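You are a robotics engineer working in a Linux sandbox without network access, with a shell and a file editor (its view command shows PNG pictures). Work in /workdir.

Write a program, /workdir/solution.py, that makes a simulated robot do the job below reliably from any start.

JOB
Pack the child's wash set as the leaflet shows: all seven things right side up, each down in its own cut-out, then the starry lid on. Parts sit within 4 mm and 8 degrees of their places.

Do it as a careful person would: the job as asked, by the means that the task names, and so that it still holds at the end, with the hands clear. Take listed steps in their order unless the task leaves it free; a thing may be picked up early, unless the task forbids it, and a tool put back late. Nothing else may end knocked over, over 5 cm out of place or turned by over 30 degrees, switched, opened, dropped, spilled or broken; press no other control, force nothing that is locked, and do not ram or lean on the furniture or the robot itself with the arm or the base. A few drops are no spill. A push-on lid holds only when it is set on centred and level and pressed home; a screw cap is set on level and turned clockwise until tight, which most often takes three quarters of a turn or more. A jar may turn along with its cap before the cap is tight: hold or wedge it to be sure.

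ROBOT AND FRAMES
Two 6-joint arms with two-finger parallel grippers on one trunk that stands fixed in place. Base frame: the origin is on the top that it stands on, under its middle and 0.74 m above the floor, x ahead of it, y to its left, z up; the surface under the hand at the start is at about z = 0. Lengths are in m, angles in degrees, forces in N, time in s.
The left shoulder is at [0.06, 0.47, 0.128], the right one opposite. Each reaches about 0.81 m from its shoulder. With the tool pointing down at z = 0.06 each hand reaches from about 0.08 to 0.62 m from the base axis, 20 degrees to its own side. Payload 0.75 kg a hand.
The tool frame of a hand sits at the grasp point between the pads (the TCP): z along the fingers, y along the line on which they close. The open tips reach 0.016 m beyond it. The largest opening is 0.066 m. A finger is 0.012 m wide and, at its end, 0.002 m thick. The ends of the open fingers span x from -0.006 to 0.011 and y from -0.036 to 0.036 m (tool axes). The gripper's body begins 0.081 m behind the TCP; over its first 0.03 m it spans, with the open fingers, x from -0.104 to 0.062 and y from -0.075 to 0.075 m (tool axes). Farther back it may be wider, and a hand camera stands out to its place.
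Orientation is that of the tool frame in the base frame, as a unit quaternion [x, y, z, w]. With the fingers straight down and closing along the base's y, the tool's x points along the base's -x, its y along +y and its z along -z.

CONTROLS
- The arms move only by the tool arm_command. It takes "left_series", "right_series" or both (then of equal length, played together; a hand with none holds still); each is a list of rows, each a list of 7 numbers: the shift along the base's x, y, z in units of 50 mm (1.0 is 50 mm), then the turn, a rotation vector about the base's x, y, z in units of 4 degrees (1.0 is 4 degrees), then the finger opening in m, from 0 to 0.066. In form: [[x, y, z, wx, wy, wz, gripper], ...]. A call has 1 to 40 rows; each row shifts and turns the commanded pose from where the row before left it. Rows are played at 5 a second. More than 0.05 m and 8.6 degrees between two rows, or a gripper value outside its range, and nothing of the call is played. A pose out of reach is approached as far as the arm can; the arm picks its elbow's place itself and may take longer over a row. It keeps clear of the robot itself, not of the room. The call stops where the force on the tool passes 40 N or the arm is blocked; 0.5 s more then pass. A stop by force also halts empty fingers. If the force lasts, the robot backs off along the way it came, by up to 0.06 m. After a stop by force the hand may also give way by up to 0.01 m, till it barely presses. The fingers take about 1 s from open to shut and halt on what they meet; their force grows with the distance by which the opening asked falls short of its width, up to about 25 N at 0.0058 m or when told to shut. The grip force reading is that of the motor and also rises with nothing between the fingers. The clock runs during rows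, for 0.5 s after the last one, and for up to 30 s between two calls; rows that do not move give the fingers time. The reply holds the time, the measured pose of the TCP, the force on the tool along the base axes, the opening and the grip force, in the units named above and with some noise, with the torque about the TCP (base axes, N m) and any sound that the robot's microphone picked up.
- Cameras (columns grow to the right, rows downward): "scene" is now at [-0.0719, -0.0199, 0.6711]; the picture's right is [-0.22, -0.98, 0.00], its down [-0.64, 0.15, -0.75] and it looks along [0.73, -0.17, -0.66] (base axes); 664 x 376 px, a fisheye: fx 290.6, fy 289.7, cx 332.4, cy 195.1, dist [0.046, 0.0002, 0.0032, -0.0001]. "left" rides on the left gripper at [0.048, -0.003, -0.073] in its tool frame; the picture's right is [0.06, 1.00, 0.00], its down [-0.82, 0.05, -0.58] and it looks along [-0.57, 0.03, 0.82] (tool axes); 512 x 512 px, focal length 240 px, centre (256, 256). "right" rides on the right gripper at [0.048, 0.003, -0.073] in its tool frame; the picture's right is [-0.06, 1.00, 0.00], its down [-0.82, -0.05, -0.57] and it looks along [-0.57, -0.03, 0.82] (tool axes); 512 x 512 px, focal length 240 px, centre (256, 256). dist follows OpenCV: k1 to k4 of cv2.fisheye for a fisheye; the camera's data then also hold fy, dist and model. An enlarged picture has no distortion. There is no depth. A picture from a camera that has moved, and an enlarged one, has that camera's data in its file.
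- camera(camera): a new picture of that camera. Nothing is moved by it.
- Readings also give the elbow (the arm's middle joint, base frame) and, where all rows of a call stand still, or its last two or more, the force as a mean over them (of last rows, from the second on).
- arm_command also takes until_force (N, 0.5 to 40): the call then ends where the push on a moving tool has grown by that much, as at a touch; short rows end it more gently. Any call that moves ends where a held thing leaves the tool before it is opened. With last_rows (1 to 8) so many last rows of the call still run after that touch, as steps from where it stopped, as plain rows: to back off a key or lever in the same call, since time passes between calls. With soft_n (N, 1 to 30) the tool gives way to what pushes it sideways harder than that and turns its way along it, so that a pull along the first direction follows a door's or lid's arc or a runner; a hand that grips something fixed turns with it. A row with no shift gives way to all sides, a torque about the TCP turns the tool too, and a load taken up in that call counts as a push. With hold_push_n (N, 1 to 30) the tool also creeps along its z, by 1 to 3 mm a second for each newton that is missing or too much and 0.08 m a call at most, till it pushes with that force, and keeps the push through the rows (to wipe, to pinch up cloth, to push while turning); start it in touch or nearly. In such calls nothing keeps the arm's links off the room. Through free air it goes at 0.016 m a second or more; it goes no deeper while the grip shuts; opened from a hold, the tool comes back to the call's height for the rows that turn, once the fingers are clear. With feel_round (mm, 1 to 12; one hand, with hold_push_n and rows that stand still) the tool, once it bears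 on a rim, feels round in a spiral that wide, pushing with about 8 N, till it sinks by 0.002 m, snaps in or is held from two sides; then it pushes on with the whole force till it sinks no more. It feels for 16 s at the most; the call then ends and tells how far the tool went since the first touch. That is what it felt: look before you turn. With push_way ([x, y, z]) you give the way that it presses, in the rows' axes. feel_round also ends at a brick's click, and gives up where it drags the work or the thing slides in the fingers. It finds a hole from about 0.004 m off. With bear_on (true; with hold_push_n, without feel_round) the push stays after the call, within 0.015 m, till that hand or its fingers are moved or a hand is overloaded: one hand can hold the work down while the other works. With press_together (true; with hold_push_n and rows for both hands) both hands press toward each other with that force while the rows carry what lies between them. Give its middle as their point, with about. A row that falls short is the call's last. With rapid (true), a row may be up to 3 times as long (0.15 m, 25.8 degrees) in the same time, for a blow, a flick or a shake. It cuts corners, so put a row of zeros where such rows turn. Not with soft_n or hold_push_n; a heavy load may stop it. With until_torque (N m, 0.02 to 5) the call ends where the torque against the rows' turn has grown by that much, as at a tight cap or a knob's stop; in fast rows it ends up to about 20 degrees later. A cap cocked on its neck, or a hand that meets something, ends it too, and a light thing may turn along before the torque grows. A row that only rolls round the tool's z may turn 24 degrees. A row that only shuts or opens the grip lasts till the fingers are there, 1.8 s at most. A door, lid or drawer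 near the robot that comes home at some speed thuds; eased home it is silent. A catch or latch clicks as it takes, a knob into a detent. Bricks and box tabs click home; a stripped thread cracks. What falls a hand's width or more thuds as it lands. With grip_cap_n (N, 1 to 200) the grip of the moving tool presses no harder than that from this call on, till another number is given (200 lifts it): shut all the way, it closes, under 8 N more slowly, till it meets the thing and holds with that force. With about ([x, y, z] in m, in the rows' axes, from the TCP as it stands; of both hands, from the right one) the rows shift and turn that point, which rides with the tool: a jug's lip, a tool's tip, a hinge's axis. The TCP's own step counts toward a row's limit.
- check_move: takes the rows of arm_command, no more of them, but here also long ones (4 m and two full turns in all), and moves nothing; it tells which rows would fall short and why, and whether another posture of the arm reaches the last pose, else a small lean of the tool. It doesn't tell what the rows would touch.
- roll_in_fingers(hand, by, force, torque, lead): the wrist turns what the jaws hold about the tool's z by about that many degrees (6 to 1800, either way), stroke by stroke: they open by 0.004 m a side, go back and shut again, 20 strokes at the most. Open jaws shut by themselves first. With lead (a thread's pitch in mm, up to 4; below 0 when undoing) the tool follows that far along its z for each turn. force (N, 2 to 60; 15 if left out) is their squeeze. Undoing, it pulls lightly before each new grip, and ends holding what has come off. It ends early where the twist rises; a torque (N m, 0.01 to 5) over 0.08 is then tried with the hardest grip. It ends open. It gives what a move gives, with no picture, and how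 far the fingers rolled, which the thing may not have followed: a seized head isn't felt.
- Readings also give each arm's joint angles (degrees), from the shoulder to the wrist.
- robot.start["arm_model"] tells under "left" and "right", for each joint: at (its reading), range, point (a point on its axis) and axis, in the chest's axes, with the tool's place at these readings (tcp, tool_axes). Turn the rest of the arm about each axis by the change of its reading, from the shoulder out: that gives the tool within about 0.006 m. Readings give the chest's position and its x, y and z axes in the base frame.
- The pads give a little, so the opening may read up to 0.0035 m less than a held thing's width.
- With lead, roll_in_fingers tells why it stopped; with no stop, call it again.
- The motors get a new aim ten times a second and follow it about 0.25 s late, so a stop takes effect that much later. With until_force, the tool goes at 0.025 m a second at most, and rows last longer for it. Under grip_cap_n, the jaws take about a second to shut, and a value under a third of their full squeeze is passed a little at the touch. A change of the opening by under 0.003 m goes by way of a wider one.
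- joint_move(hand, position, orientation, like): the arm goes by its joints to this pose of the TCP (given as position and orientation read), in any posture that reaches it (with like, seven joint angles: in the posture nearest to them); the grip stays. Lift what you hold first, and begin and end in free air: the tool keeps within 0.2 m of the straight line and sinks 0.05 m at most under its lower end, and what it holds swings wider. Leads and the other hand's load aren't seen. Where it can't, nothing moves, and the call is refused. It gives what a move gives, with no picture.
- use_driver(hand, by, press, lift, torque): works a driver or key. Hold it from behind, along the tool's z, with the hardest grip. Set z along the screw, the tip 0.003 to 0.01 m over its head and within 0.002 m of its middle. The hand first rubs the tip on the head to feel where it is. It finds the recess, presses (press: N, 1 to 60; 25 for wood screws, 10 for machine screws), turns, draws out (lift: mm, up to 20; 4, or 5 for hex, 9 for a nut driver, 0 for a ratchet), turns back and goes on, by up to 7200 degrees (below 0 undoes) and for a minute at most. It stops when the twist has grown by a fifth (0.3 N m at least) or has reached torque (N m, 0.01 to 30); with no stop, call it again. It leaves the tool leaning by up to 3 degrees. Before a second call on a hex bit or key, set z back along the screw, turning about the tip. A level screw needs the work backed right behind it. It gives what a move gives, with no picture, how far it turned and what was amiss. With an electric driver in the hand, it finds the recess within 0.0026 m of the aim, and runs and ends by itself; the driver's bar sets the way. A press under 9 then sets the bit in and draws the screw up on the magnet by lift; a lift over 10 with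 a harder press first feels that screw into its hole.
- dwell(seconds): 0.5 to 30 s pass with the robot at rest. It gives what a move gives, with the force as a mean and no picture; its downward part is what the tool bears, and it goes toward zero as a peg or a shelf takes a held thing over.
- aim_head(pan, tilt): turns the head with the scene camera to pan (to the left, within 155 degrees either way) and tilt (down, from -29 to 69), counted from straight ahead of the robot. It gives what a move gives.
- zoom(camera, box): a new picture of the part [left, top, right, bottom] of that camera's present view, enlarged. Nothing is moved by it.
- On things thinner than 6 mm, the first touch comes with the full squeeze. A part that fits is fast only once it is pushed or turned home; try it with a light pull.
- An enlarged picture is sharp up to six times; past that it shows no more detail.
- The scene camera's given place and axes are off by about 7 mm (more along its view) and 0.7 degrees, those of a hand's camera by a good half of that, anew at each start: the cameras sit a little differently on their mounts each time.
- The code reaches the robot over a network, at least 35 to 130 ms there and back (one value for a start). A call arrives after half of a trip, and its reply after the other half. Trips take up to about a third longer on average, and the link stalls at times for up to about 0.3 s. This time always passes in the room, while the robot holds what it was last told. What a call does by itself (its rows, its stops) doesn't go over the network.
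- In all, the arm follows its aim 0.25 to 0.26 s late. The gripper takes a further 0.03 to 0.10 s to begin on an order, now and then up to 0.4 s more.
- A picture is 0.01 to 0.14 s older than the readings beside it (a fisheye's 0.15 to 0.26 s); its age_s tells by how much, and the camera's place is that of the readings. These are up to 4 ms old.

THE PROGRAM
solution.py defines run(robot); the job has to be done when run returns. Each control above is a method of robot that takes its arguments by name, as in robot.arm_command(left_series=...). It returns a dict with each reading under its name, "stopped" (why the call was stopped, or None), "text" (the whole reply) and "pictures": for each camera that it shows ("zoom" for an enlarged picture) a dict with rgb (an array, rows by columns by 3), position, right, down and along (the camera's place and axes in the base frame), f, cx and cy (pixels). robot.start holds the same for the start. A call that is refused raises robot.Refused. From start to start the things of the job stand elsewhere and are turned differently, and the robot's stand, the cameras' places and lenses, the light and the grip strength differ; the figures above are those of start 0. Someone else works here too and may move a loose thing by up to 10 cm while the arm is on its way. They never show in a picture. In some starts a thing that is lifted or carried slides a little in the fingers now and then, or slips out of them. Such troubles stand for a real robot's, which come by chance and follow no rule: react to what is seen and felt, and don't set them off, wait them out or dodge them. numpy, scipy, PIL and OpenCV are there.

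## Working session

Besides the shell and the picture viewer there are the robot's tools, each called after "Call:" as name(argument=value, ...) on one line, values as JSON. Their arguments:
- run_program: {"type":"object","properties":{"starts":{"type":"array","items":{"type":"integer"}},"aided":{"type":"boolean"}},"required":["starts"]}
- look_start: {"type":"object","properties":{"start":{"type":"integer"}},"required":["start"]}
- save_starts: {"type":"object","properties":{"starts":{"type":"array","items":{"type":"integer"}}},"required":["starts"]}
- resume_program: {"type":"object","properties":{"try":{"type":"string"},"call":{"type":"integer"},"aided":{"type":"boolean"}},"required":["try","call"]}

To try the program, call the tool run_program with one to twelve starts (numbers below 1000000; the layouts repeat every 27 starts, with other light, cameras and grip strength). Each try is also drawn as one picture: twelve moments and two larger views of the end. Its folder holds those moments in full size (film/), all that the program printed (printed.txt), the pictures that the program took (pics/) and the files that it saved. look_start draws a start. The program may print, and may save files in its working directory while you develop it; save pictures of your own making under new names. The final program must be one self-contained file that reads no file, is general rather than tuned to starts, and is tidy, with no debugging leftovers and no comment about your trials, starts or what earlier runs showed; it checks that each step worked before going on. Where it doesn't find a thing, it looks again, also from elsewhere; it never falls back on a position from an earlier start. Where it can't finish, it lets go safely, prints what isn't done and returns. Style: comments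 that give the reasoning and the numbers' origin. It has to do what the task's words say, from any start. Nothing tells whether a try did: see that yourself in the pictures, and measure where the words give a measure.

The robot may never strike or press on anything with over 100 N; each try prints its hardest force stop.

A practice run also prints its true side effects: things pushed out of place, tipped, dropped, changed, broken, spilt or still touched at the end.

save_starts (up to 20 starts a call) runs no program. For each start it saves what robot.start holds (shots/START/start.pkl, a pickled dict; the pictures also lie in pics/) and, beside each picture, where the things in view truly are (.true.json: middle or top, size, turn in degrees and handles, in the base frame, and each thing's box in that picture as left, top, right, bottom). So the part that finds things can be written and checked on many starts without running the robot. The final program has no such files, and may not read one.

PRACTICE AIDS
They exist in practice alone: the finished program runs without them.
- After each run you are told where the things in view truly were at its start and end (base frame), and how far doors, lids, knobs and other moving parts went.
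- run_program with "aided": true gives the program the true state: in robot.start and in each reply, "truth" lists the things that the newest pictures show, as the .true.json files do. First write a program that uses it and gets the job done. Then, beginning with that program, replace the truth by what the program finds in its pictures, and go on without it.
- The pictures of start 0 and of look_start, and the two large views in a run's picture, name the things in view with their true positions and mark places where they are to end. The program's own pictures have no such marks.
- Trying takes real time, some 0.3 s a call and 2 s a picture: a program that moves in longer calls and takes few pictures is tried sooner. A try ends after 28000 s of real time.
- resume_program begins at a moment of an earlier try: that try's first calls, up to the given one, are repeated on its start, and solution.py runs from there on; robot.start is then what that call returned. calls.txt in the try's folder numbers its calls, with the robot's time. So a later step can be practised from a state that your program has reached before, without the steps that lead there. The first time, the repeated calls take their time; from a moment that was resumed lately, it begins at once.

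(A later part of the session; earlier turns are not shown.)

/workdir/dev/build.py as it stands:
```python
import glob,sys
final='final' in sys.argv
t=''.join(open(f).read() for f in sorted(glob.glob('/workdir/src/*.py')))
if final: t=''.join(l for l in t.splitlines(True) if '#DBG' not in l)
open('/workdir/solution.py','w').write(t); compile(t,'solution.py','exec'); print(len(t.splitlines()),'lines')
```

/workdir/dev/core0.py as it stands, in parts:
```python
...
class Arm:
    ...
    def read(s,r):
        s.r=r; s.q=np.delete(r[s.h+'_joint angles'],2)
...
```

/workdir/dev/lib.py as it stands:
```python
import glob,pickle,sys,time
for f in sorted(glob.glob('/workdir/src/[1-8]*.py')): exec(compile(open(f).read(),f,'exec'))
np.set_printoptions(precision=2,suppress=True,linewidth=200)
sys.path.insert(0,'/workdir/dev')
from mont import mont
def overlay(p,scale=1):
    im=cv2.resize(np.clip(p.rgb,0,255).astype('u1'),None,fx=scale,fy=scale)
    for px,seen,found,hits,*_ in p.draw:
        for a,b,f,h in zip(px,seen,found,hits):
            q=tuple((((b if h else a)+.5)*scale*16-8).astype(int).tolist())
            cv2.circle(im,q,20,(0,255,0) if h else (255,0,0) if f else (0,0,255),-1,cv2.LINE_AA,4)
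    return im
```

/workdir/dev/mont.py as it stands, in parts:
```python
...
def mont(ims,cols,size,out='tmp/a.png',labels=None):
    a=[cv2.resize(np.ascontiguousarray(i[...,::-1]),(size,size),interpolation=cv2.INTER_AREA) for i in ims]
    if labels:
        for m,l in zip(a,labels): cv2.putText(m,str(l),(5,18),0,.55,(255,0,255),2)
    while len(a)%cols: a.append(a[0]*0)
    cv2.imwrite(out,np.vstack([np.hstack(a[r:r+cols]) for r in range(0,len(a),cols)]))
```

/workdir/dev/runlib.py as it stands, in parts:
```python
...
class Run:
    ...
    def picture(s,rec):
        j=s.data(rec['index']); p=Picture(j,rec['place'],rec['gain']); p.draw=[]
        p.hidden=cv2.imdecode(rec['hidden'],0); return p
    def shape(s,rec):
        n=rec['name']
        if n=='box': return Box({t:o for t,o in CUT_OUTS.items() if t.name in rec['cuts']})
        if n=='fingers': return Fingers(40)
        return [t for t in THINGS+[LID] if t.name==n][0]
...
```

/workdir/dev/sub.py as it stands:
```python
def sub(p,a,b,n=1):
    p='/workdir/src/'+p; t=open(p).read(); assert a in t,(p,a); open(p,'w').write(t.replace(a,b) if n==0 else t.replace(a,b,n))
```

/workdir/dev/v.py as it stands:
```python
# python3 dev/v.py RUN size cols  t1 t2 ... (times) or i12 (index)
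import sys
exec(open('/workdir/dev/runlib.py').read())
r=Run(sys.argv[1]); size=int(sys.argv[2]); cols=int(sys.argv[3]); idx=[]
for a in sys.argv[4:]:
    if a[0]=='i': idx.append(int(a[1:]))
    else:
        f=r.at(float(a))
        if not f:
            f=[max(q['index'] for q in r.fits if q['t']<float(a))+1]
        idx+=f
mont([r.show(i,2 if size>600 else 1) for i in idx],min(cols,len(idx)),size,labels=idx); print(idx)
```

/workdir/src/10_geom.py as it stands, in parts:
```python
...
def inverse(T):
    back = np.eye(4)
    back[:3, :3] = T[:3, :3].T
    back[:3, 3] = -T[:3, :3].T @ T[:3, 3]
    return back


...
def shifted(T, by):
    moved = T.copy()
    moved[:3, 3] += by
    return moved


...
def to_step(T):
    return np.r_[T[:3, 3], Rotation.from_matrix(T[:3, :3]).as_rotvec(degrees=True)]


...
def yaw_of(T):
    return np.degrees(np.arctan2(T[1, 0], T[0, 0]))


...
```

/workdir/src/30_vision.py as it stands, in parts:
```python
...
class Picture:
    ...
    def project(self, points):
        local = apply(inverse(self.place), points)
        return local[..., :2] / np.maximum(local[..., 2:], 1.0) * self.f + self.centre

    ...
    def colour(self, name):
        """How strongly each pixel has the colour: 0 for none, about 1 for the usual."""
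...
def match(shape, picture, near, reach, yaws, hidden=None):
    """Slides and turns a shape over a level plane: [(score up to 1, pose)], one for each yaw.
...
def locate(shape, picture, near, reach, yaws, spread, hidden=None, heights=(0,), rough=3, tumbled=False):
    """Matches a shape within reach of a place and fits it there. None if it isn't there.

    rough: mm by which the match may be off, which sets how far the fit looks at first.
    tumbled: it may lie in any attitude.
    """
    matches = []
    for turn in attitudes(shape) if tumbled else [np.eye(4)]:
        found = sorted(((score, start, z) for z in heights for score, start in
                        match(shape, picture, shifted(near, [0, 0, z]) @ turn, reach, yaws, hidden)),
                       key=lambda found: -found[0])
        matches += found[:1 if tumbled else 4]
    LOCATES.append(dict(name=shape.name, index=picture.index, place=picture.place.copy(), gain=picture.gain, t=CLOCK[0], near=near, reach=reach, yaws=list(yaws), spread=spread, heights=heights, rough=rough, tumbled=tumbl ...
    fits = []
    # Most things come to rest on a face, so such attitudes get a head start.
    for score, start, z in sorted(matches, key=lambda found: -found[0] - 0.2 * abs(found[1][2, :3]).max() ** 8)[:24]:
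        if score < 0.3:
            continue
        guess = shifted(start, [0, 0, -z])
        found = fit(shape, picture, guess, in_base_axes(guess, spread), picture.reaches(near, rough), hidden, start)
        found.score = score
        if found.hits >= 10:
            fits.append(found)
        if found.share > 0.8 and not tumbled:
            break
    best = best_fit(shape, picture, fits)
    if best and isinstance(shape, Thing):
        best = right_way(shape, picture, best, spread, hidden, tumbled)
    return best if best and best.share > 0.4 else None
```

View /workdir/tmp/a.png

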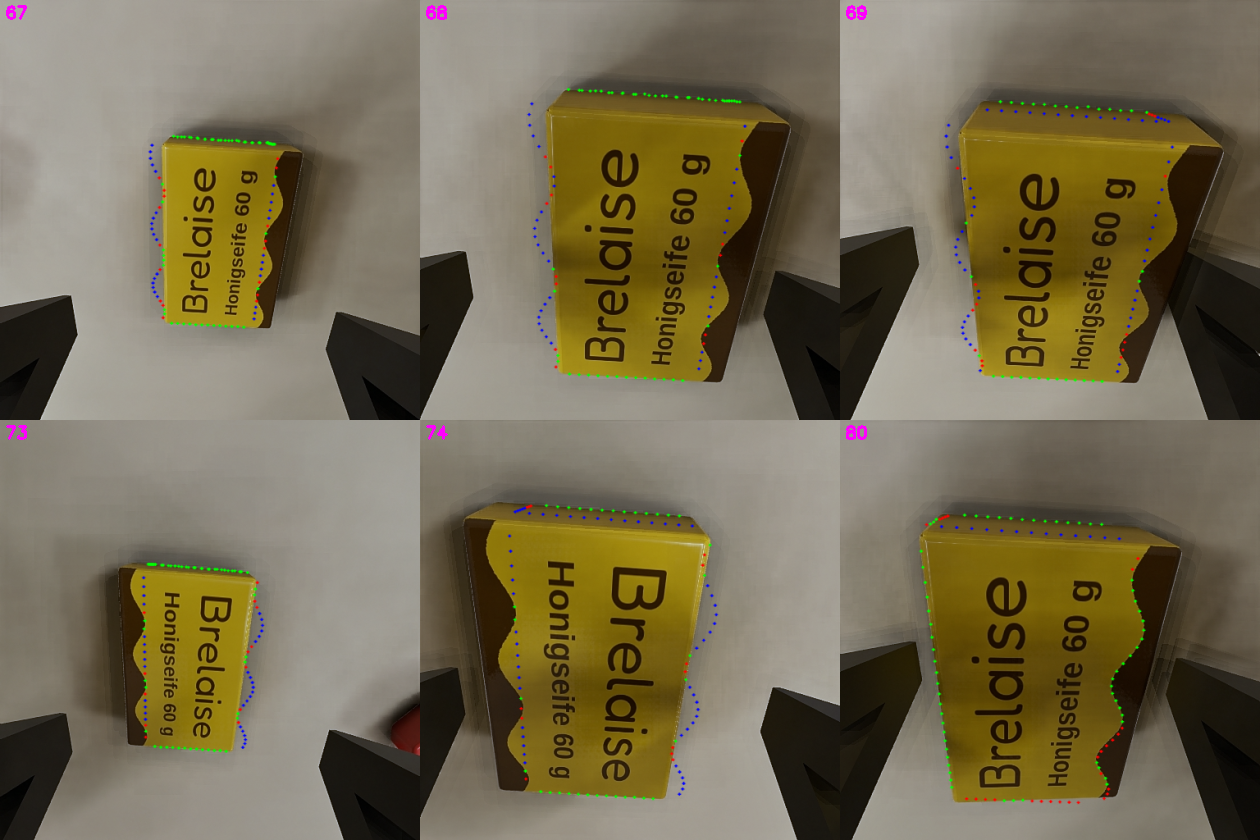

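```bash
cd /workdir && cat > tmp/g4.py <<'EOF'
exec(open('/workdir/dev/runlib.py').read())
r=Run('016_start5')
for t in (218.4,235.8):
  for L in r.locates:
    if abs(L['t']-t)<0.06:
        print(L['name'],L['yaws'],L['heights'],L['spread'])
        for f in r.fits:
            if f['index']==L['index']: print('  ',to_step(inverse(L['near'])@(f['start'] if f['start'] is not None else f['guess'])),'->',to_step(inverse(L['near'])@f['result']),'%.2f'%f['share'],f['hits'],f['reaches'])
        p=r.picture(L); th=r.shape(L)
        for z in L['heights']:
            print(z,[('%.2f'%s,int(y)) for (s,_),y in zip(match(th,p,shifted(L['near'],[0,0,z]),L['reach'],L['yaws']),L['yaws'])])
EOF
python3 tmp/g4.py; grep -E "search soap" runs/016_start5/log.txt
```

```text
soap carton [0, -3, 3, -6, 6, 180, 177, 183, 174, 186] (-6, 0, 6) [6, 6, 6, 1.5, 1.5, 5]
   [-0.9   1.2   0.07  0.    0.    0.  ] -> [-0.11 -0.14 -1.17 -0.38 -0.64 -0.1 ] 0.54 56 (8, 8, 7, 6, 4, 3, 3)
   [ 0.01  0.04  0.    0.18 -0.03  2.99] -> [-0.13 -0.16 -1.15 -0.39 -0.59 -0.09] 0.56 58 (8, 8, 7, 6, 4, 3, 3)
   [ 0.84  0.97 -6.05  0.    0.    0.  ] -> [-0.12 -0.17 -1.16 -0.41 -0.6  -0.11] 0.56 58 (8, 8, 7, 6, 4, 3, 3)
   [ 0.84  1.01 -6.05  0.18 -0.03  2.99] -> [-0.12 -0.14 -1.15 -0.33 -0.63 -0.06] 0.56 58 (8, 8, 7, 6, 4, 3, 3)
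   [ -0.13  -0.16  -1.15  -0.93   0.61 179.9 ] -> [ -0.12  -3.66  -1.15  -1.     0.88 179.71] 0.30 31 (16, 16, 11, 6, 4, 3, 3)
-6 [('0.83', 0), ('0.80', -3), ('0.82', 3), ('0.74', -6), ('0.76', 6), ('0.76', 180), ('0.73', 177), ('0.74', 183), ('0.69', 174), ('0.71', 186)]
0 [('0.83', 0), ('0.81', -3), ('0.83', 3), ('0.77', -6), ('0.79', 6), ('0.77', 180), ('0.75', 177), ('0.76', 183), ('0.71', 174), ('0.72', 186)]
6 [('0.79', 0), ('0.76', -3), ('0.79', 3), ('0.74', -6), ('0.76', 6), ('0.74', 180), ('0.72', 177), ('0.73', 183), ('0.69', 174), ('0.70', 186)]
soap carton [0, -3, 3, -6, 6, 180, 177, 183, 174, 186] (-6, 0, 6) [6, 6, 6, 1.5, 1.5, 5]
   [-0.9   1.2  -0.02  0.    0.    0.  ] -> [-0.37  0.96  0.17 -0.27  1.78  0.04] 0.52 54 (8, 8, 7, 6, 4, 3, 3)
   [ 0.   -0.02  0.   -0.07 -0.02  3.  ] -> [-0.39 -0.34  0.16 -0.06  1.77 -0.04] 0.56 58 (8, 8, 7, 6, 4, 3, 3)
   [-0.    0.02  0.    0.07  0.02 -3.  ] -> [-0.39 -0.32  0.15  0.02  1.77 -0.07] 0.56 58 (8, 8, 7, 6, 4, 3, 3)
   [-1.96  0.35 -6.05  0.07  0.02 -3.  ] -> [-0.39 -0.32  0.14  0.03  1.77 -0.07] 0.56 58 (8, 8, 7, 6, 4, 3, 3)
   [ -0.39  -0.32   0.14   2.77  -0.05 179.91] -> [ -0.41  -2.95   0.08   2.88  -0.   179.9 ] 0.30 31 (16, 16, 11, 6, 4, 3, 3)
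-6 [('0.81', 0), ('0.81', -3), ('0.79', 3), ('0.74', -6), ('0.75', 6), ('0.76', 180), ('0.72', 177), ('0.72', 183), ('0.67', 174), ('0.68', 186)]
0 [('0.83', 0), ('0.81', -3), ('0.81', 3), ('0.77', -6), ('0.77', 6), ('0.74', 180), ('0.73', 177), ('0.75', 183), ('0.70', 174), ('0.70', 186)]
6 [('0.79', 0), ('0.77', -3), ('0.78', 3), ('0.75', -6), ('0.75', 6), ('0.72', 180), ('0.71', 177), ('0.72', 183), ('0.68', 174), ('0.70', 186)]
   9.6 search soap carton 0.76 0.94 133 [335.3 533.0 12.0] 143.13 tilt 0.19
  24.2 search soap carton 0.77 0.91 128 [335.2 532.9 12.0] 143.21 tilt 0.16
  29.1 search soap carton 0.76 0.89 126 [335.2 532.9 12.1] 143.00 tilt 0.17
  42.8 search soap carton 0.77 0.94 133 [335.2 532.9 12.1] 143.24 tilt 0.17
  42.8 search soap carton 0.76 0.89 125 [335.3 532.9 12.1] 142.98 tilt 0.18
  84.5 search soap carton 0.77 0.91 128 [335.2 532.9 12.1] 143.09 tilt 0.15
 121.3 search soap carton 0.77 0.90 127 [335.2 532.9 12.1] 143.15 tilt 0.15
 145.1 search soap carton 0.76 0.93 131 [335.1 532.8 12.2] 143.08 tilt 0.21
 181.2 search soap carton 0.76 0.94 132 [335.1 532.8 12.1] 143.05 tilt 0.18
 211.8 search soap carton 0.76 0.94 132 [335.1 532.8 12.1] 143.11 tilt 0.20
 226.8 search soap carton 0.76 0.89 125 [335.2 532.9 12.0] 143.03 tilt 0.18
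 245.3 search soap carton 0.79 0.89 126 [335.3 533.2 12.1] 143.24 tilt 0.15
 276.8 search soap carton 0.84 0.95 126 [436.4 417.0 12.5] 160.52 tilt 0.15
```

```bash
cd /workdir && cat > tmp/g4.py <<'EOF'
exec(open('/workdir/dev/runlib.py').read())
r=Run('016_start5')
L=[L for L in r.locates if abs(L['t']-218.4)<0.06][0]; ims=[]
F=[f for f in r.fits if f['index']==L['index']]
for f in (F[1],F[-1]):
    p=r.picture(f); p.draw=[f['draw']]; ims.append(overlay(p))
print(p.size,p.f,yaw_of(L['near']))
ims.append(np.repeat((np.clip(p.colour('yellow'),0,1)*255).astype('u1')[...,None],3,2))
f=[f for f in r.fits if abs(f['t']-211.8)<0.06 and f['name']=='soap carton']; f=max(f,key=lambda f:f['share'])
p=r.picture(f); p.draw=[f['draw']]; c=p.project(f['result'][:3,3]).astype(int)*4; ims.append(overlay(p,4)[c[1]-160:c[1]+160,c[0]-160:c[0]+160])
mont(ims,4,380)
EOF
python3 tmp/g4.py; grep -A4 soap shots/5/pics/000_scene.true.json | head -20
```

```text
[512 512] 443.3 -37.068173976811195
{"time_s": 0.0, "things": [{"name": "wash set box", "centre": [0.371, 0.053, 0.024], "size": [0.266, 0.201, 0.048], "yaw": 180.0, "tilt": 0, "foot_top_z": [0.0, 0.048], "box": [251, 206, 340, 304]}, {"name": "toothbrush carton", "centre": [0.55, 0.368, 0.011], "size": [0.16, 0.022, 0.022], "yaw": -142.0, "tilt": 0, "foot_top_z": [0.0, 0.022], "box": [190, 194, 215, 229]}, {"name": "balm tin", "centre": [0.142, 0.086, 0.011], "size": [0.034, 0.034, 0.022], "yaw": 5.0, "tilt": 0, "foot_top_z": [0.0, 0.022], "box": [276, 328, 292, 346]}, {"name": "tooth gel carton", "centre": [0.359, 0.417, 0.013], "size": [0.108, 0.03, 0.026], "yaw": -56.0, "tilt": 0, "foot_top_z": [0.0, 0.026], "box": [151, 244, 192, 277]}, {"name": "travel shampoo", "centre": [0.363, 0.277, 0.013], "size": [0.096, 0.04, 0.026], "yaw":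 -104.0, "tilt": 0, "foot_top_z": [0.0, 0.026], "box": [199, 248, 234, 269]}, {"name": "honey soap carton", "centre": [0.343, 0.527, 0.012], "size": [0.062, 0.044, 0.024], "yaw": 143.0, "tilt": 0, "foot_top_z": [0.0, 0.024], "box": [124, 251, 152, 279]}, {"name": "cream tin", "centre": [0.245, 0.228, 0.012], "size": [0.048, 0.048, 0.024], "yaw": -98.0, "tilt": 0, "foot_top_z": [0.0, 0.024], "box": [217, 286, 239, 309]}, {"name": "bath boat", "centre": [0.253, 0.438, 0.02], "size": [0.062, 0.036, 0.039], "yaw": 71.0, "tilt": 0, "foot_top_z": [0.0, 0.039], "box": [145, 283, 170, 305]}, {"name": "starry lid", "centre": [0.251, -0.233, 0.024], "size": [0.275, 0.21, 0.047], "yaw": 143.0, "tilt": 0, "foot_top_z": [0.0, 0.047], "box": [348, 228, 467, 355]}, {"name": "wash set leaflet", "centre": [0.655, 0.055, 0.133], "size": [0.42, 0.193, 0.265], "yaw": -91.0, "tilt": 0, "foot_top_z": [0.0, 0.265], "box": [221, 105, 363, 209]}]}
```

View /workdir/tmp/a.png

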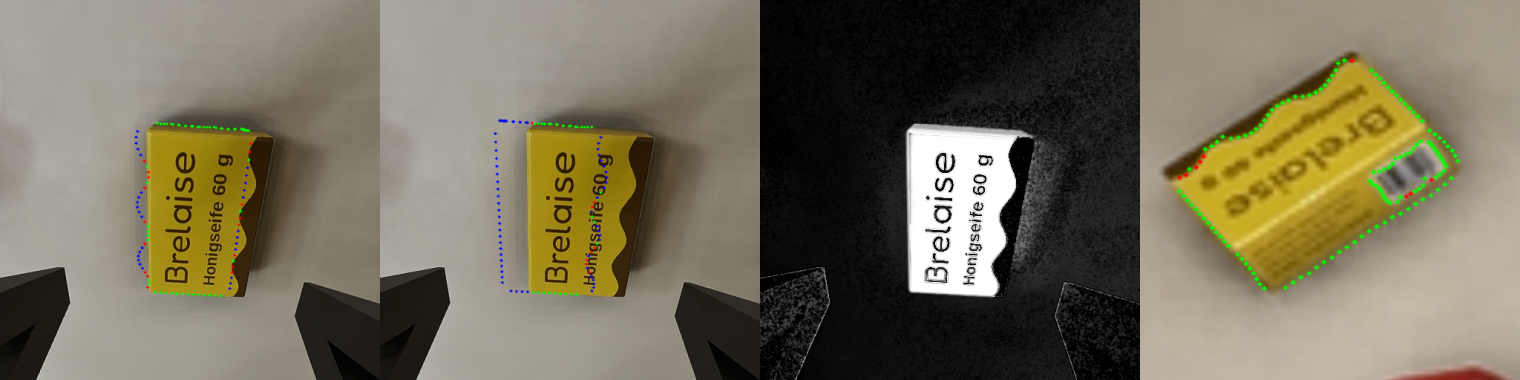

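```bash
cd /workdir && cat > tmp/p.py <<'EOF'
exec(open('/workdir/dev/sub.py').read())
sub('30_vision.py','''        matches += found[:1 if tumbled else 4]
''','''        other_way = [other for other in found if other[1][:3, 0] @ found[0][1][:3, 0] < 0]
        matches += found[:1] if tumbled else found[:3] + other_way[:2]      # a shadow can pass for a band
''')
EOF
python3 tmp/p.py; grep -v search runs/016_start8/log.txt | awk '$1>336 && $1<356' | cut -c1-150
```

```text
 336.8 gripped shampoo 39.40 [0.6 0.8 0.9 -0.4 0.1 -0.3]
 338.6 held shampoo 0.92 108 [-0.1 -0.0 0.4 0.2 -0.0 0.5] sd [0.1 0.1 0.1 0.3 0.1 0.1] 39.40
 338.6 travel left [252.3 109.9 91.7] via None gap 14.75 of 8 rows 22
 344.1 held shampoo 0.93 103 [0.4 -0.2 0.6 -0.2 -0.4 0.4] sd [0.1 0.2 0.2 0.4 0.2 0.1] 39.40
 344.1 box sight 0.00 0.88 204 [-0.7 1.4 -0.9 -0.2 -0.1 -0.4]
 344.1   lined 2.87 [2.8 -1.9 47.1 -0.0 -1.1 0.2]
 345.7    settle [-0.5 -0.4 -0.5 -0.2]
 345.7 held shampoo 0.94 104 [-0.4 0.0 -0.4 0.2 0.5 0.5] sd [0.1 0.2 0.2 0.4 0.2 0.1] 39.40
 345.7 box 0.88 168 [-0.1 0.4 0.5 0.1 0.1 -0.0] sd [0.1 0.1 0.1 0.1 0.0 0.0]
 345.7   lined 1.46 [-0.9 -1.1 2.6 0.0 -0.8 0.4]
 345.7    settle [-0.9 1.1 -2.6 -0.4]
 347.0    settle [0.9 -2.5 2.7 0.0]
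 348.0    settle [-0.0 -0.5 0.4 0.0]
 348.0 held shampoo 0.95 105 [-0.1 0.0 -0.1 0.2 0.1 0.5] sd [0.2 0.2 0.2 0.4 0.2 0.1] 39.40
 348.0 box 0.89 171 [0.2 0.1 0.0 0.0 -0.0 0.0] sd [0.1 0.1 0.1 0.1 0.0 0.0]
 348.0   lined 0.84 [-0.8 -0.4 -0.4 0.4 -1.2 -0.1]
 349.9 held shampoo 0.98 109 [0.2 -0.2 0.3 -0.1 -0.3 0.4] sd [0.1 0.2 0.1 0.4 0.2 0.1] 39.40
 349.9 box 0.86 154 [0.0 -0.1 -0.3 -0.0 0.0 -0.0] sd [0.1 0.1 0.0 0.1 0.0 0.0]
 349.9   lowered 5.95 [0.3 -0.8 3.2 1.0 -2.8 0.1] [-4.8, 8.9, 0.4]
 354.8 box sight 0.00 0.92 282 [-1.3 -3.0 -0.3 0.0 -0.1 -0.1]
 354.8 seat shampoo 0.88 143 [0.1 2.6 -0.1 6.7 -0.9 0.1]
 354.8 SETBACK the shampoo isn't down in its place
 354.8 travel left [300.0 380.0 300.0] via None gap 29.95 of 8 rows 18
```

```bash
cd /workdir && python3 dev/v.py 016_start8 620 2 349.9 354.8; grep -v settle runs/016_start8/log.txt | awk '$1>356 && $1<380' | cut -c1-150
```

```text
[94, 95]
 359.6 search box 0.70 0.85 372 [246.8 55.2 0.2] 74.95 tilt 0.19
 359.6 search lid 0.67 0.96 330 [331.7 -307.7 9.1] -32.94 tilt 0.49
 359.6 search balm tin 0.77 0.94 34 [414.7 232.4 12.8] -0.36 tilt 12.09
 359.6 search shampoo 0.59 0.81 111 [263.5 111.2 3.1] 74.69 tilt 0.95
 359.6 search soap carton 0.64 0.71 94 [470.7 454.0 11.8] -162.77 tilt 0.15
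 359.6 search cream tin 0.89 0.72 26 [237.0 421.2 12.0] -0.18 tilt 0.06
 359.6 search bath boat 0.73 0.81 75 [614.2 343.0 12.1] -128.74 tilt 0.15
 359.6 MOVE shampoo left 0.04 True lean 0.95 opening 58 goal [257.6 118.6 5.0 0.0 0.0 75.0]
 359.6 travel left [264.4 110.5 93.6] via None gap 27.14 of 8 rows 18
 375.7 sight shampoo 0.70 0.99 136 [-5.5 8.8 -4.0 1.0 -0.4 0.0]
 375.7 box sight 0.00 0.89 315 [-0.5 1.0 -1.1 -0.2 -0.1 -0.2]
 375.7 seat shampoo 0.96 132 [-0.9 1.0 -2.5 2.8 0.5 0.1]
 375.7 travel left [300.0 380.0 300.0] via None gap 33.53 of 8 rows 18
```

View /workdir/tmp/a.png

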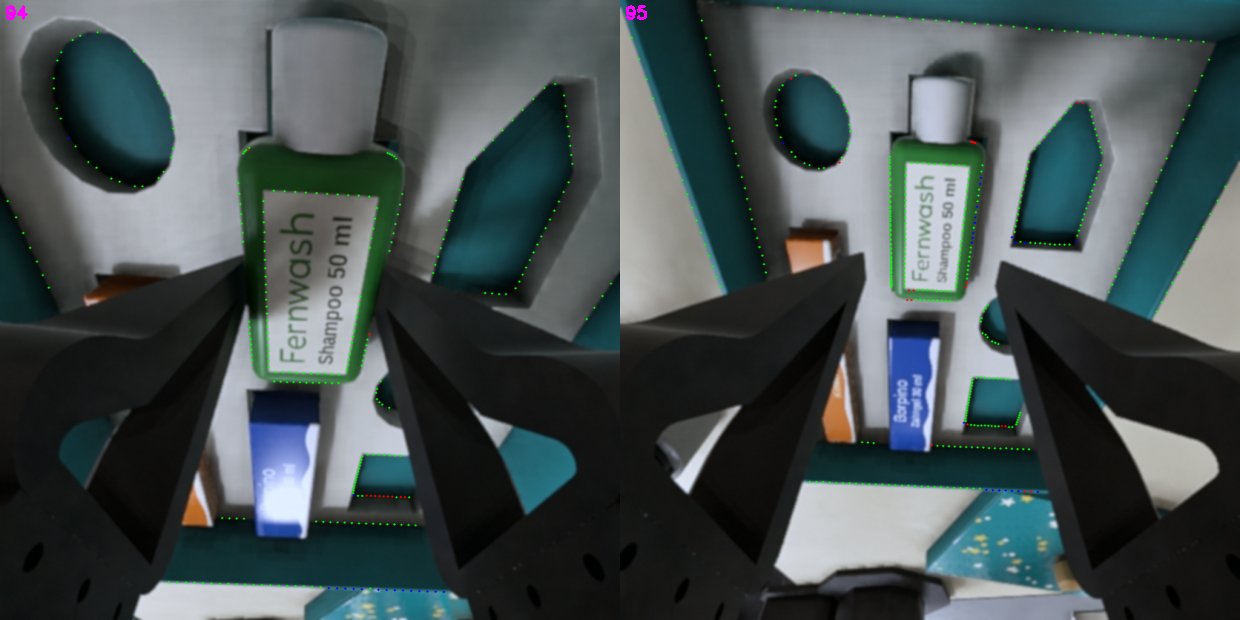

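```bash
cd /workdir && python3 dev/build.py && cat dev/stat.py
```

```text
2117 lines
# python3 dev/stat.py RUNPREFIX : per insertion: looks, lowerings, nudges, misfit at lowering
import sys,glob,re
for d in sorted(glob.glob('/workdir/runs/'+sys.argv[1]+'*'),key=lambda s:int(s.split('start')[-1])):
    out=[];cur=None
    for l in open(d+'/log.txt'):
        w=l.split()
        if len(w)<2: continue
        if w[1]=='MOVE':
            cur=dict(n=w[2][:5]+('' if 'True' in l else '*')+('R' if ' right ' in l else ''),looks=0,low=[],nud=0,last=0); out.append(cur)
        elif cur is None: continue
        elif w[1]=='lined': cur['looks']+=1; cur['last']=float(w[2])
        elif w[1]=='lowered': cur['low'].append('%.1f>%.0f'%(cur['last'],float(w[2])))
        elif w[1]=='settle': cur['nud']+=1
        elif w[1]=='SETBACK': cur['low'].append('!')
    print(d.split('/')[-1],' | '.join('%s %d/%d %s'%(c['n'],c['looks'],c['nud'],','.join(c['low'])) for c in out))
```

Call:
run_program(starts=[39,40,41,42,43,44,45,46,47,48,49,50])

```text
start 39: the program ran to its end; ended at 460 s after 322 calls; force stops 0; side effects: none; picture: runs/018_start39/film.png
truly, at the start (base frame, m): wash set box middle [0.329, -0.028, 0.024], turned -105.0 degrees; toothbrush carton middle [0.526, -0.022, 0.011], turned -86.0 degrees; balm tin middle [0.433, 0.418, 0.011], turned -67.0 degrees; tooth gel carton middle [0.547, 0.378, 0.013], turned 68.0 degrees; travel shampoo middle [0.454, 0.315, 0.013], turned 87.0 degrees; honey soap carton middle [0.34, 0.31, 0.012], turned -83.0 degrees; cream tin middle [0.492, 0.204, 0.012], turned -49.0 degrees; bath boat middle [0.131, 0.223, 0.02], turned 80.0 degrees; starry lid middle [0.36, -0.389, 0.024], turned -56.0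 degrees; wash set leaflet middle [0.66, -0.011, 0.133], turned -91.0 degrees
truly, at the end (base frame, m): wash set box middle [0.336, -0.027, 0.024], turned -104.0 degrees; toothbrush carton middle [0.408, -0.011, 0.015], turned -104.0 degrees; balm tin middle [0.372, -0.134, 0.015], turned -73.0 degrees; tooth gel carton middle [0.365, 0.026, 0.017], turned -104.0 degrees; travel shampoo middle [0.326, -0.09, 0.017], turned -104.0 degrees; honey soap carton middle [0.307, 0.064, 0.016], turned -104.0 degrees; cream tin middle [0.287, -0.011, 0.016], turned -64.0 degrees; bath boat middle [0.264, -0.09, 0.024], turned -105.0 degrees; starry lid middle [0.336, -0.026, 0.054], turned -104.0 degrees
Setback: I lost sight of the balm tin.
The set is packed and the lid is on.
time 460.2

start 40: the program ran to its end; ended at 338 s after 234 calls; force stops 0; side effects: none; picture: runs/018_start40/film.png
truly, at the start (base frame, m): wash set box middle [0.242, 0.054, 0.024], turned 86.0 degrees; toothbrush carton middle [0.635, 0.29, 0.011], turned 70.0 degrees; balm tin middle [0.483, 0.136, 0.011], turned -43.0 degrees; tooth gel carton middle [0.444, 0.237, 0.013], turned -93.0 degrees; travel shampoo middle [0.444, 0.459, 0.013], turned -1.0 degrees; honey soap carton middle [0.427, 0.056, 0.012], turned 50.0 degrees; cream tin middle [0.309, 0.339, 0.012], turned -61.0 degrees; bath boat middle [0.484, -0.083, 0.02], turned -35.0 degrees; starry lid middle [0.354, -0.361, 0.024], turned 76.0 degrees; wash set leaflet middle [0.656, -0.046, 0.133], turned -88.0 degrees
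truly, at the end (base frame, m): wash set box middle [0.24, 0.049, 0.024], turned 86.0 degrees; toothbrush carton middle [0.714, 0.303, 0.011], turned 70.0 degrees; balm tin middle [0.183, 0.148, 0.015], turned 40.0 degrees; tooth gel carton middle [0.224, -0.011, 0.017], turned -94.0 degrees; travel shampoo middle [0.237, 0.112, 0.017], turned 87.0 degrees; honey soap carton middle [0.288, -0.036, 0.016], turned 87.0 degrees; cream tin middle [0.292, 0.043, 0.016], turned -37.0 degrees; bath boat middle [0.301, 0.123, 0.024], turned 86.0 degrees; starry lid middle [0.354, -0.361, 0.024], turned 76.0 degrees
Setback: I lost sight of the toothbrush carton.
Setback: no hand can get at the toothbrush carton and its place.
Setback: no hand can get at the toothbrush carton and its place.
Setback: no hand can get at the toothbrush carton and its place.
Setback: no hand can get at the toothbrush carton and its place.
Setback: no hand can get at the toothbrush carton and its place.
Setback: no hand can get at the toothbrush carton and its place.
Setback: no hand can get at the toothbrush carton and its place.
Setback: no hand can get at the toothbrush carton and its place.
Setback: no hand can get at the toothbrush carton and its place.
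Setback: no hand can get at the toothbrush carton and its place.
Setback: no hand can get at the toothbrush carton and its place.
Setback: no hand can get at the toothbrush carton and its place.
Setback: no hand can get at the toothbrush carton and its place.
Setback: no hand can get at the toothbrush carton and its place.
Setback: no hand can get at the toothbrush carton and its place.
Not done: toothbrush carton, lid.
time 324.6

start 41: the program ran to its end; ended at 348 s after 261 calls; force stops 0; side effects: none; picture: runs/018_start41/film.png
truly, at the start (base frame, m): wash set box middle [0.3, 0.123, 0.024], turned -3.0 degrees; toothbrush carton middle [0.432, 0.3, 0.011], turned 149.0 degrees; balm tin middle [0.312, 0.475, 0.011], turned 93.0 degrees; tooth gel carton middle [0.537, 0.415, 0.013], turned -145.0 degrees; travel shampoo middle [0.488, 0.088, 0.013], turned -76.0 degrees; honey soap carton middle [0.246, 0.295, 0.012], turned -65.0 degrees; cream tin middle [0.417, 0.554, 0.012], turned 99.0 degrees; bath boat middle [0.202, 0.397, 0.02], turned 146.0 degrees; starry lid middle [0.321, -0.318, 0.024], turned 43.0 degrees; centre column middle [0.23, -0.745, 0.052], turned -90.0 degrees; carousel leaflet middle [0.459, -0.835, 0.133], turned -90.0 degrees
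truly, at the end (base frame, m): wash set box middle [0.303, 0.115, 0.024], turned -3.0 degrees; toothbrush carton middle [0.274, 0.183, 0.015], turned 176.0 degrees; balm tin middle [0.4, 0.173, 0.015], turned -43.0 degrees; tooth gel carton middle [0.244, 0.132, 0.017], turned 176.0 degrees; travel shampoo middle [0.367, 0.118, 0.017], turned -3.0 degrees; honey soap carton middle [0.219, 0.067, 0.016], turned -3.0 degrees; cream tin middle [0.296, 0.062, 0.016], turned 5.0 degrees; bath boat middle [0.376, 0.055, 0.024], turned -4.0 degrees; starry lid middle [0.304, 0.116, 0.054], turned -3.0 degrees; centre column middle [0.23, -0.745, 0.052], turned -90.0 degrees
The set is packed and the lid is on.
time 347.8

start 42: the program ran to its end; ended at 394 s after 282 calls; force stops 0; side effects: none; picture: runs/018_start42/film.png
truly, at the start (base frame, m): wash set box middle [0.401, 0.036, 0.024], turned 96.0 degrees; toothbrush carton middle [0.463, 0.42, 0.011], turned -98.0 degrees; balm tin middle [0.213, -0.008, 0.011], turned -29.0 degrees; tooth gel carton middle [0.361, 0.456, 0.013], turned -75.0 degrees; travel shampoo middle [0.225, 0.349, 0.013], turned -108.0 degrees; honey soap carton middle [0.355, 0.255, 0.012], turned 40.0 degrees; cream tin middle [0.517, 0.237, 0.012], turned -5.0 degrees; bath boat middle [0.184, 0.208, 0.02], turned 36.0 degrees; starry lid middle [0.351, -0.335, 0.024], turned 8.0 degrees; wash set leaflet middle [0.661, 0.059, 0.133], turned -90.0 degrees
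truly, at the end (base frame, m): wash set box middle [0.401, 0.035, 0.024], turned 96.0 degrees; toothbrush carton middle [0.34, -0.006, 0.015], turned -84.0 degrees; balm tin middle [0.328, 0.121, 0.015], turned 17.0 degrees; tooth gel carton middle [0.394, -0.025, 0.017], turned 96.0 degrees; travel shampoo middle [0.388, 0.099, 0.017], turned 96.0 degrees; honey soap carton middle [0.462, -0.041, 0.016], turned -84.0 degrees; cream tin middle [0.453, 0.037, 0.016], turned -12.0 degrees; bath boat middle [0.447, 0.119, 0.024], turned 96.0 degrees; starry lid middle [0.403, 0.036, 0.054], turned 96.0 degrees; centre column middle [0.23, -0.745, 0.052], turned -90.0 degrees
Setback: I lost sight of the tooth gel carton.
The set is packed and the lid is on.
time 394.4

start 43: the program ran to its end; ended at 767 s after 490 calls; force stops 1, the hardest at 40 N; side effects: none; picture: runs/018_start43/film.png
truly, at the start (base frame, m): wash set box middle [0.325, -0.041, 0.024], turned -1.0 degrees; toothbrush carton middle [0.457, 0.206, 0.011], turned 80.0 degrees; balm tin middle [0.296, 0.231, 0.011], turned 29.0 degrees; tooth gel carton middle [0.554, 0.414, 0.013], turned -42.0 degrees; travel shampoo middle [0.204, 0.403, 0.013], turned 51.0 degrees; honey soap carton middle [0.597, 0.229, 0.012], turned -108.0 degrees; cream tin middle [0.333, 0.354, 0.012], turned 99.0 degrees; bath boat middle [0.369, 0.155, 0.02], turned 47.0 degrees; starry lid middle [0.31, -0.345, 0.024], turned 106.0 degrees; wash set leaflet middle [0.604, -0.06, 0.133], turned -90.0 degrees
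truly, at the end (base frame, m): wash set box middle [0.324, -0.037, 0.024], turned -1.0 degrees; tooth gel carton middle [0.263, -0.022, 0.017], turned -1.0 degrees; travel shampoo middle [0.387, -0.031, 0.017], turned -1.0 degrees; honey soap carton middle [0.242, -0.087, 0.016], turned 179.0 degrees; cream tin middle [0.319, -0.089, 0.016], turned 49.0 degrees; starry lid middle [0.326, -0.036, 0.054], turned -1.0 degrees
Setback: the box has been moved.
Setback: I lost sight of the shampoo.
Setback: the fingers closed to 0 mm on the shampoo.
Setback: the left arm was stopped: stopped in row 10 (left hand): the force on the tool passed its limit at 40 N (the readings are from after the stop); the commanded pose is now the measured one.
The set is packed and the lid is on.
time 767.2

start 44: the program ran to its end; ended at 353 s after 245 calls; force stops 0; side effects: none; picture: runs/018_start44/film.png
truly, at the start (base frame, m): wash set box middle [0.318, 0.078, 0.024], turned -85.0 degrees; toothbrush carton middle [0.441, 0.367, 0.011], turned -93.0 degrees; balm tin middle [0.221, 0.41, 0.011], turned -98.0 degrees; tooth gel carton middle [0.124, 0.183, 0.013], turned -171.0 degrees; travel shampoo middle [0.326, 0.317, 0.013], turned -174.0 degrees; honey soap carton middle [0.614, 0.454, 0.012], turned -171.0 degrees; cream tin middle [0.306, 0.413, 0.012], turned 115.0 degrees; bath boat middle [0.48, -0.003, 0.02], turned 179.0 degrees; starry lid middle [0.307, -0.247, 0.024], turned 70.0 degrees; wash set leaflet middle [0.648, 0.097, 0.133], turned -86.0 degrees
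truly, at the end (base frame, m): wash set box middle [0.322, 0.079, 0.024], turned -85.0 degrees; toothbrush carton middle [0.385, 0.116, 0.015], turned -85.0 degrees; balm tin middle [0.393, -0.01, 0.015], turned -31.0 degrees; tooth gel carton middle [0.33, 0.141, 0.017], turned 95.0 degrees; travel shampoo middle [0.331, 0.017, 0.017], turned -85.0 degrees; honey soap carton middle [0.263, 0.155, 0.016], turned 95.0 degrees; cream tin middle [0.27, 0.078, 0.016], turned 103.0 degrees; bath boat middle [0.275, -0.001, 0.024], turned -85.0 degrees; starry lid middle [0.323, 0.08, 0.054], turned -85.0 degrees; centre column middle [0.23, -0.745, 0.052], turned -90.0 degrees
The set is packed and the lid is on.
time 352.7

start 45: the program ran to its end; ended at 512 s after 330 calls; force stops 0; side effects: none; picture: runs/018_start45/film.png
truly, at the start (base frame, m): wash set box middle [0.211, -0.105, 0.024], turned 3.0 degrees; toothbrush carton middle [0.373, 0.201, 0.011], turned -57.0 degrees; balm tin middle [0.285, 0.223, 0.011], turned 1.0 degrees; tooth gel carton middle [0.442, 0.41, 0.013], turned 59.0 degrees; travel shampoo middle [0.077, 0.113, 0.013], turned -99.0 degrees; honey soap carton middle [0.154, 0.292, 0.012], turned 84.0 degrees; cream tin middle [0.17, 0.054, 0.012], turned 101.0 degrees; bath boat middle [0.407, 0.0, 0.02], turned 65.0 degrees; starry lid middle [0.417, -0.409, 0.024], turned -134.0 degrees; wash set leaflet middle [0.601, 0.016, 0.133], turned -81.0 degrees
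truly, at the end (base frame, m): wash set box middle [0.214, -0.101, 0.024], turned 2.0 degrees; toothbrush carton middle [0.177, -0.035, 0.015], turned 2.0 degrees; balm tin middle [0.304, -0.036, 0.015], turned -9.0 degrees; tooth gel carton middle [0.153, -0.089, 0.017], turned 2.0 degrees; cream tin middle [0.212, -0.154, 0.016], turned 27.0 degrees; bath boat middle [0.293, -0.153, 0.024], turned 2.0 degrees; starry lid middle [0.215, -0.101, 0.054], turned 2.0 degrees
Setback: the left arm was stopped: stopped in row 7 (left hand): the held thing left the tool; the commanded pose is now the measured one.
Setback: the tooth gel carton seems to be out of its place.
Setback: the shampoo seems to be out of its place.
The set is packed and the lid is on.
time 511.8

start 46: the program ran to its end; ended at 834 s after 400 calls; force stops 2, the hardest at 59 N; side effects: none; picture: runs/018_start46/film.png
truly, at the start (base frame, m): wash set box middle [0.26, -0.006, 0.024], turned -89.0 degrees; toothbrush carton middle [0.401, 0.24, 0.011], turned -90.0 degrees; balm tin middle [0.459, 0.061, 0.011], turned -7.0 degrees; tooth gel carton middle [0.525, 0.422, 0.013], turned -113.0 degrees; travel shampoo middle [0.072, 0.268, 0.013], turned -106.0 degrees; honey soap carton middle [0.233, 0.478, 0.012], turned -74.0 degrees; cream tin middle [0.06, 0.089, 0.012], turned -174.0 degrees; bath boat middle [0.509, 0.313, 0.02], turned -17.0 degrees; starry lid middle [0.352, -0.316, 0.024], turned 105.0 degrees; wash set leaflet middle [0.603, 0.033, 0.133], turned -90.0 degrees
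truly, at the end (base frame, m): wash set box middle [0.261, -0.007, 0.024], turned -89.0 degrees; toothbrush carton middle [0.329, 0.027, 0.015], turned -89.0 degrees; balm tin middle [0.326, -0.1, 0.015], turned -32.0 degrees; tooth gel carton middle [0.275, 0.053, 0.017], turned 91.0 degrees; travel shampoo middle [0.269, -0.072, 0.017], turned -89.0 degrees; honey soap carton middle [0.209, 0.476, 0.012], turned -84.0 degrees; cream tin middle [0.209, -0.006, 0.016], turned 134.0 degrees; bath boat middle [0.208, -0.086, 0.024], turned -89.0 degrees; starry lid middle [0.352, -0.316, 0.024], turned 105.0 degrees
Setback: I lost sight of the balm tin.
Setback: the left arm was stopped: stopped in row 7 (left hand): the held thing left the tool; the commanded pose is now the measured one.
Setback: the fingers closed to 0 mm on the soap carton.
Setback: the fingers closed to 0 mm on the soap carton.
Setback: the left arm was stopped: stopped in row 13 (left hand): the force on the tool passed its limit at 40 N (the readings are from after the stop); the commanded pose is now the measured one.
Setback: I can't make out how the soap carton lies.
Setback: the fingers closed to 0 mm on the soap carton.
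Setback: I can't make out how the soap carton lies.
Setback: I can't make out how the soap carton lies.
Setback: the left arm was stopped: stopped in row 11 (left hand): the force on the tool passed its limit at 59 N (the readings are from after the stop); the commanded pose is now the measured one.
Setback: the left arm has no clear way.
Setback: the left arm has no clear way.
Setback: the left arm has no clear way.
Setback: the left arm has no clear way.
Setback: the left arm has no clear way.
Setback: the left arm has no clear way.
Setback: the left arm has no clear way.
Setback: the left arm has no clear way.
Setback: the left arm has no clear way.
Setback: the left arm has no clear way.
Not done: soap carton, lid.
time 833.5

start 47: the program ran to its end; ended at 400 s after 264 calls; force stops 0; side effects: none; picture: runs/018_start47/film.png
truly, at the start (base frame, m): wash set box middle [0.262, -0.032, 0.024], turned -6.0 degrees; toothbrush carton middle [0.221, 0.148, 0.011], turned 12.0 degrees; balm tin middle [0.185, 0.22, 0.011], turned -132.0 degrees; tooth gel carton middle [0.327, 0.334, 0.013], turned 87.0 degrees; travel shampoo middle [0.381, 0.184, 0.013], turned -100.0 degrees; honey soap carton middle [0.498, 0.257, 0.012], turned 180.0 degrees; cream tin middle [0.076, 0.231, 0.012], turned -95.0 degrees; bath boat middle [0.47, 0.026, 0.02], turned 23.0 degrees; starry lid middle [0.286, -0.343, 0.024], turned 124.0 degrees; wash set leaflet middle [0.643, -0.116, 0.133], turned -84.0 degrees
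truly, at the end (base frame, m): wash set box middle [0.262, -0.034, 0.024], turned -6.0 degrees; tooth gel carton middle [0.203, -0.014, 0.017], turned 174.0 degrees; travel shampoo middle [0.325, -0.033, 0.017], turned -6.0 degrees; honey soap carton middle [0.173, -0.076, 0.016], turned -6.0 degrees; cream tin middle [0.253, -0.086, 0.016], turned 48.0 degrees; starry lid middle [0.263, -0.033, 0.054], turned -6.0 degrees
Setback: the left arm was stopped: stopped in row 7 (left hand): the held thing left the tool; the commanded pose is now the measured one.
The set is packed and the lid is on.
time 400.1

start 48: the program crashed; ended at 4 s after 3 calls; force stops 0; side effects: none; picture: runs/018_start48/film.png
truly, at the start (base frame, m): wash set box middle [0.387, 0.107, 0.024], turned 8.0 degrees; toothbrush carton middle [0.537, 0.392, 0.011], turned -48.0 degrees; balm tin middle [0.158, 0.234, 0.011], turned -75.0 degrees; tooth gel carton middle [0.383, 0.428, 0.013], turned -95.0 degrees; travel shampoo middle [0.081, 0.253, 0.013], turned 61.0 degrees; honey soap carton middle [0.311, 0.472, 0.012], turned 55.0 degrees; cream tin middle [0.104, 0.081, 0.012], turned 29.0 degrees; bath boat middle [0.234, 0.31, 0.02], turned 82.0 degrees; starry lid middle [0.336, -0.271, 0.024], turned 110.0 degrees; wash set leaflet middle [0.653, 0.064, 0.133], turned -92.0 degrees
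truly, at the end (base frame, m): wash set box middle [0.387, 0.107, 0.024], turned 8.0 degrees; toothbrush carton middle [0.537, 0.392, 0.011], turned -48.0 degrees; balm tin middle [0.158, 0.234, 0.011], turned -75.0 degrees; tooth gel carton middle [0.383, 0.428, 0.013], turned -95.0 degrees; travel shampoo middle [0.081, 0.253, 0.013], turned 61.0 degrees; honey soap carton middle [0.311, 0.472, 0.012], turned 55.0 degrees; cream tin middle [0.104, 0.081, 0.012], turned 29.0 degrees; bath boat middle [0.234, 0.31, 0.02], turned 82.0 degrees; starry lid middle [0.336, -0.271, 0.024], turned 110.0 degrees; wash set leaflet middle [0.653, 0.064, 0.133], turned -92.0 degrees
^^^^^^^^^^
  File "solution.py", line 1600, in travel
    arm.follow(best)
    ~~~~~~~~~~^^^^^^
  File "solution.py", line 1124, in follow
    self.play(commands + commands[-1:])     # a still row, so that the reply finds it at rest
    ~~~~~~~~~^^^^^^^^^^^^^^^^^^^^^^^^^^
  File "solution.py", line 1097, in play
    rows = self.rows(commands)
  File "solution.py", line 1087, in rows
    rows, last = [], joint_frames(self.side, self.command)[3]
                     ~~~~~~~~~~~~^^^^^^^^^^^^^^^^^^^^^^^^^
  File "solution.py", line 997, in joint_frames
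    shoulder = pose((60, 470 * side, 128), 0, q[1], -side * q[0])
                                              ~^^^
TypeError: 'NoneType' object is not subscriptable

During handling of the above exception, another exception occurred:

Traceback (most recent call last):
  File "solution.py", line 2113, in run
    Job(robot).run()  #DBG
    ~~~~~~~~~~~~~~^^
  File "solution.py", line 2106, in run
    any(self.attempt(self.clear_both) for _ in range(3))
    ~~~^^^^^^^^^^^^^^^^^^^^^^^^^^^^^^^^^^^^^^^^^^^^^^^^^
  File "solution.py", line 2106, in <genexpr>
    any(self.attempt(self.clear_both) for _ in range(3))
        ~~~~~~~~~~~~^^^^^^^^^^^^^^^^^
  File "solution.py", line 1921, in attempt
    step(*arguments)
    ~~~~^^^^^^^^^^^^
  File "solution.py", line 1954, in clear_both
    self.clear(arm)
    ~~~~~~~~~~^^^^^
  File "solution.py", line 1950, in clear
    self.park(arm)
    ~~~~~~~~~^^^^^
  File "solution.py", line 1933, in park
    travel(arm, goal, self.table)
    ~~~~~~^^^^^^^^^^^^^^^^^^^^^^^
  File "solution.py", line 1600, in travel
    arm.follow(best)
    ~~~~~~~~~~^^^^^^
  File "solution.py", line 1124, in follow
    self.play(commands + commands[-1:])     # a still row, so that the reply finds it at rest
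    ~~~~~~~~~^^^^^^^^^^^^^^^^^^^^^^^^^^
  File "solution.py", line 1097, in play
    rows = self.rows(commands)
  File "solution.py", line 1087, in rows
    rows, last = [], joint_frames(self.side, self.command)[3]
                     ~~~~~~~~~~~~^^^^^^^^^^^^^^^^^^^^^^^^^
  File "solution.py", line 997, in joint_frames
    shoulder = pose((60, 470 * side, 128), 0, q[1], -side * q[0])
                                              ~^^^
TypeError: 'NoneType' object is not subscriptable

start 49: the program ran to its end; ended at 419 s after 283 calls; force stops 0; side effects: none; picture: runs/018_start49/film.png
truly, at the start (base frame, m): wash set box middle [0.297, 0.045, 0.024], turned -89.0 degrees; toothbrush carton middle [0.479, 0.385, 0.011], turned 100.0 degrees; balm tin middle [0.388, 0.397, 0.011], turned 73.0 degrees; tooth gel carton middle [0.37, 0.28, 0.013], turned -107.0 degrees; travel shampoo middle [0.483, 0.021, 0.013], turned 109.0 degrees; honey soap carton middle [0.088, 0.263, 0.012], turned -112.0 degrees; cream tin middle [0.276, 0.315, 0.012], turned 126.0 degrees; bath boat middle [0.566, 0.44, 0.02], turned -41.0 degrees; starry lid middle [0.283, -0.306, 0.024], turned -159.0 degrees; wash set leaflet middle [0.665, 0.114, 0.133], turned -91.0 degrees
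truly, at the end (base frame, m): wash set box middle [0.298, 0.045, 0.024], turned -90.0 degrees; toothbrush carton middle [0.363, 0.078, 0.015], turned 90.0 degrees; balm tin middle [0.362, -0.048, 0.015], turned 71.0 degrees; tooth gel carton middle [0.311, 0.105, 0.017], turned -89.0 degrees; travel shampoo middle [0.304, -0.021, 0.017], turned -90.0 degrees; cream tin middle [0.245, 0.047, 0.016], turned 127.0 degrees; bath boat middle [0.244, -0.033, 0.024], turned -90.0 degrees; starry lid middle [0.298, 0.045, 0.054], turned -89.0 degrees; centre column middle [0.23, -0.745, 0.052], turned -90.0 degrees
Setback: I lost sight of the balm tin.
Setback: I lost sight of the balm tin.
The set is packed and the lid is on.
time 418.4

start 50: the program ran to its end; ended at 419 s after 277 calls; force stops 0; side effects: none; picture: runs/018_start50/film.png
truly, at the start (base frame, m): wash set box middle [0.261, -0.048, 0.024], turned 164.0 degrees; toothbrush carton middle [0.568, 0.184, 0.011], turned -179.0 degrees; balm tin middle [0.432, 0.365, 0.011], turned -164.0 degrees; tooth gel carton middle [0.328, 0.23, 0.013], turned -128.0 degrees; travel shampoo middle [0.496, 0.045, 0.013], turned 62.0 degrees; honey soap carton middle [0.241, 0.38, 0.012], turned -39.0 degrees; cream tin middle [0.151, 0.182, 0.012], turned 119.0 degrees; bath boat middle [0.502, 0.377, 0.02], turned -135.0 degrees; starry lid middle [0.316, -0.365, 0.024], turned -99.0 degrees; wash set leaflet middle [0.662, -0.091, 0.133], turned -89.0 degrees
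truly, at the end (base frame, m): wash set box middle [0.261, -0.048, 0.024], turned 164.0 degrees; toothbrush carton middle [0.275, -0.122, 0.015], turned -16.0 degrees; balm tin middle [0.153, -0.085, 0.015], turned -118.0 degrees; tooth gel carton middle [0.315, -0.078, 0.017], turned -15.0 degrees; travel shampoo middle [0.198, -0.037, 0.017], turned 165.0 degrees; honey soap carton middle [0.354, -0.021, 0.016], turned 165.0 degrees; cream tin middle [0.279, 0.002, 0.016], turned 87.0 degrees; bath boat middle [0.203, 0.026, 0.024], turned 165.0 degrees; starry lid middle [0.261, -0.047, 0.054], turned 164.0 degrees
The set is packed and the lid is on.
time 418.6
```

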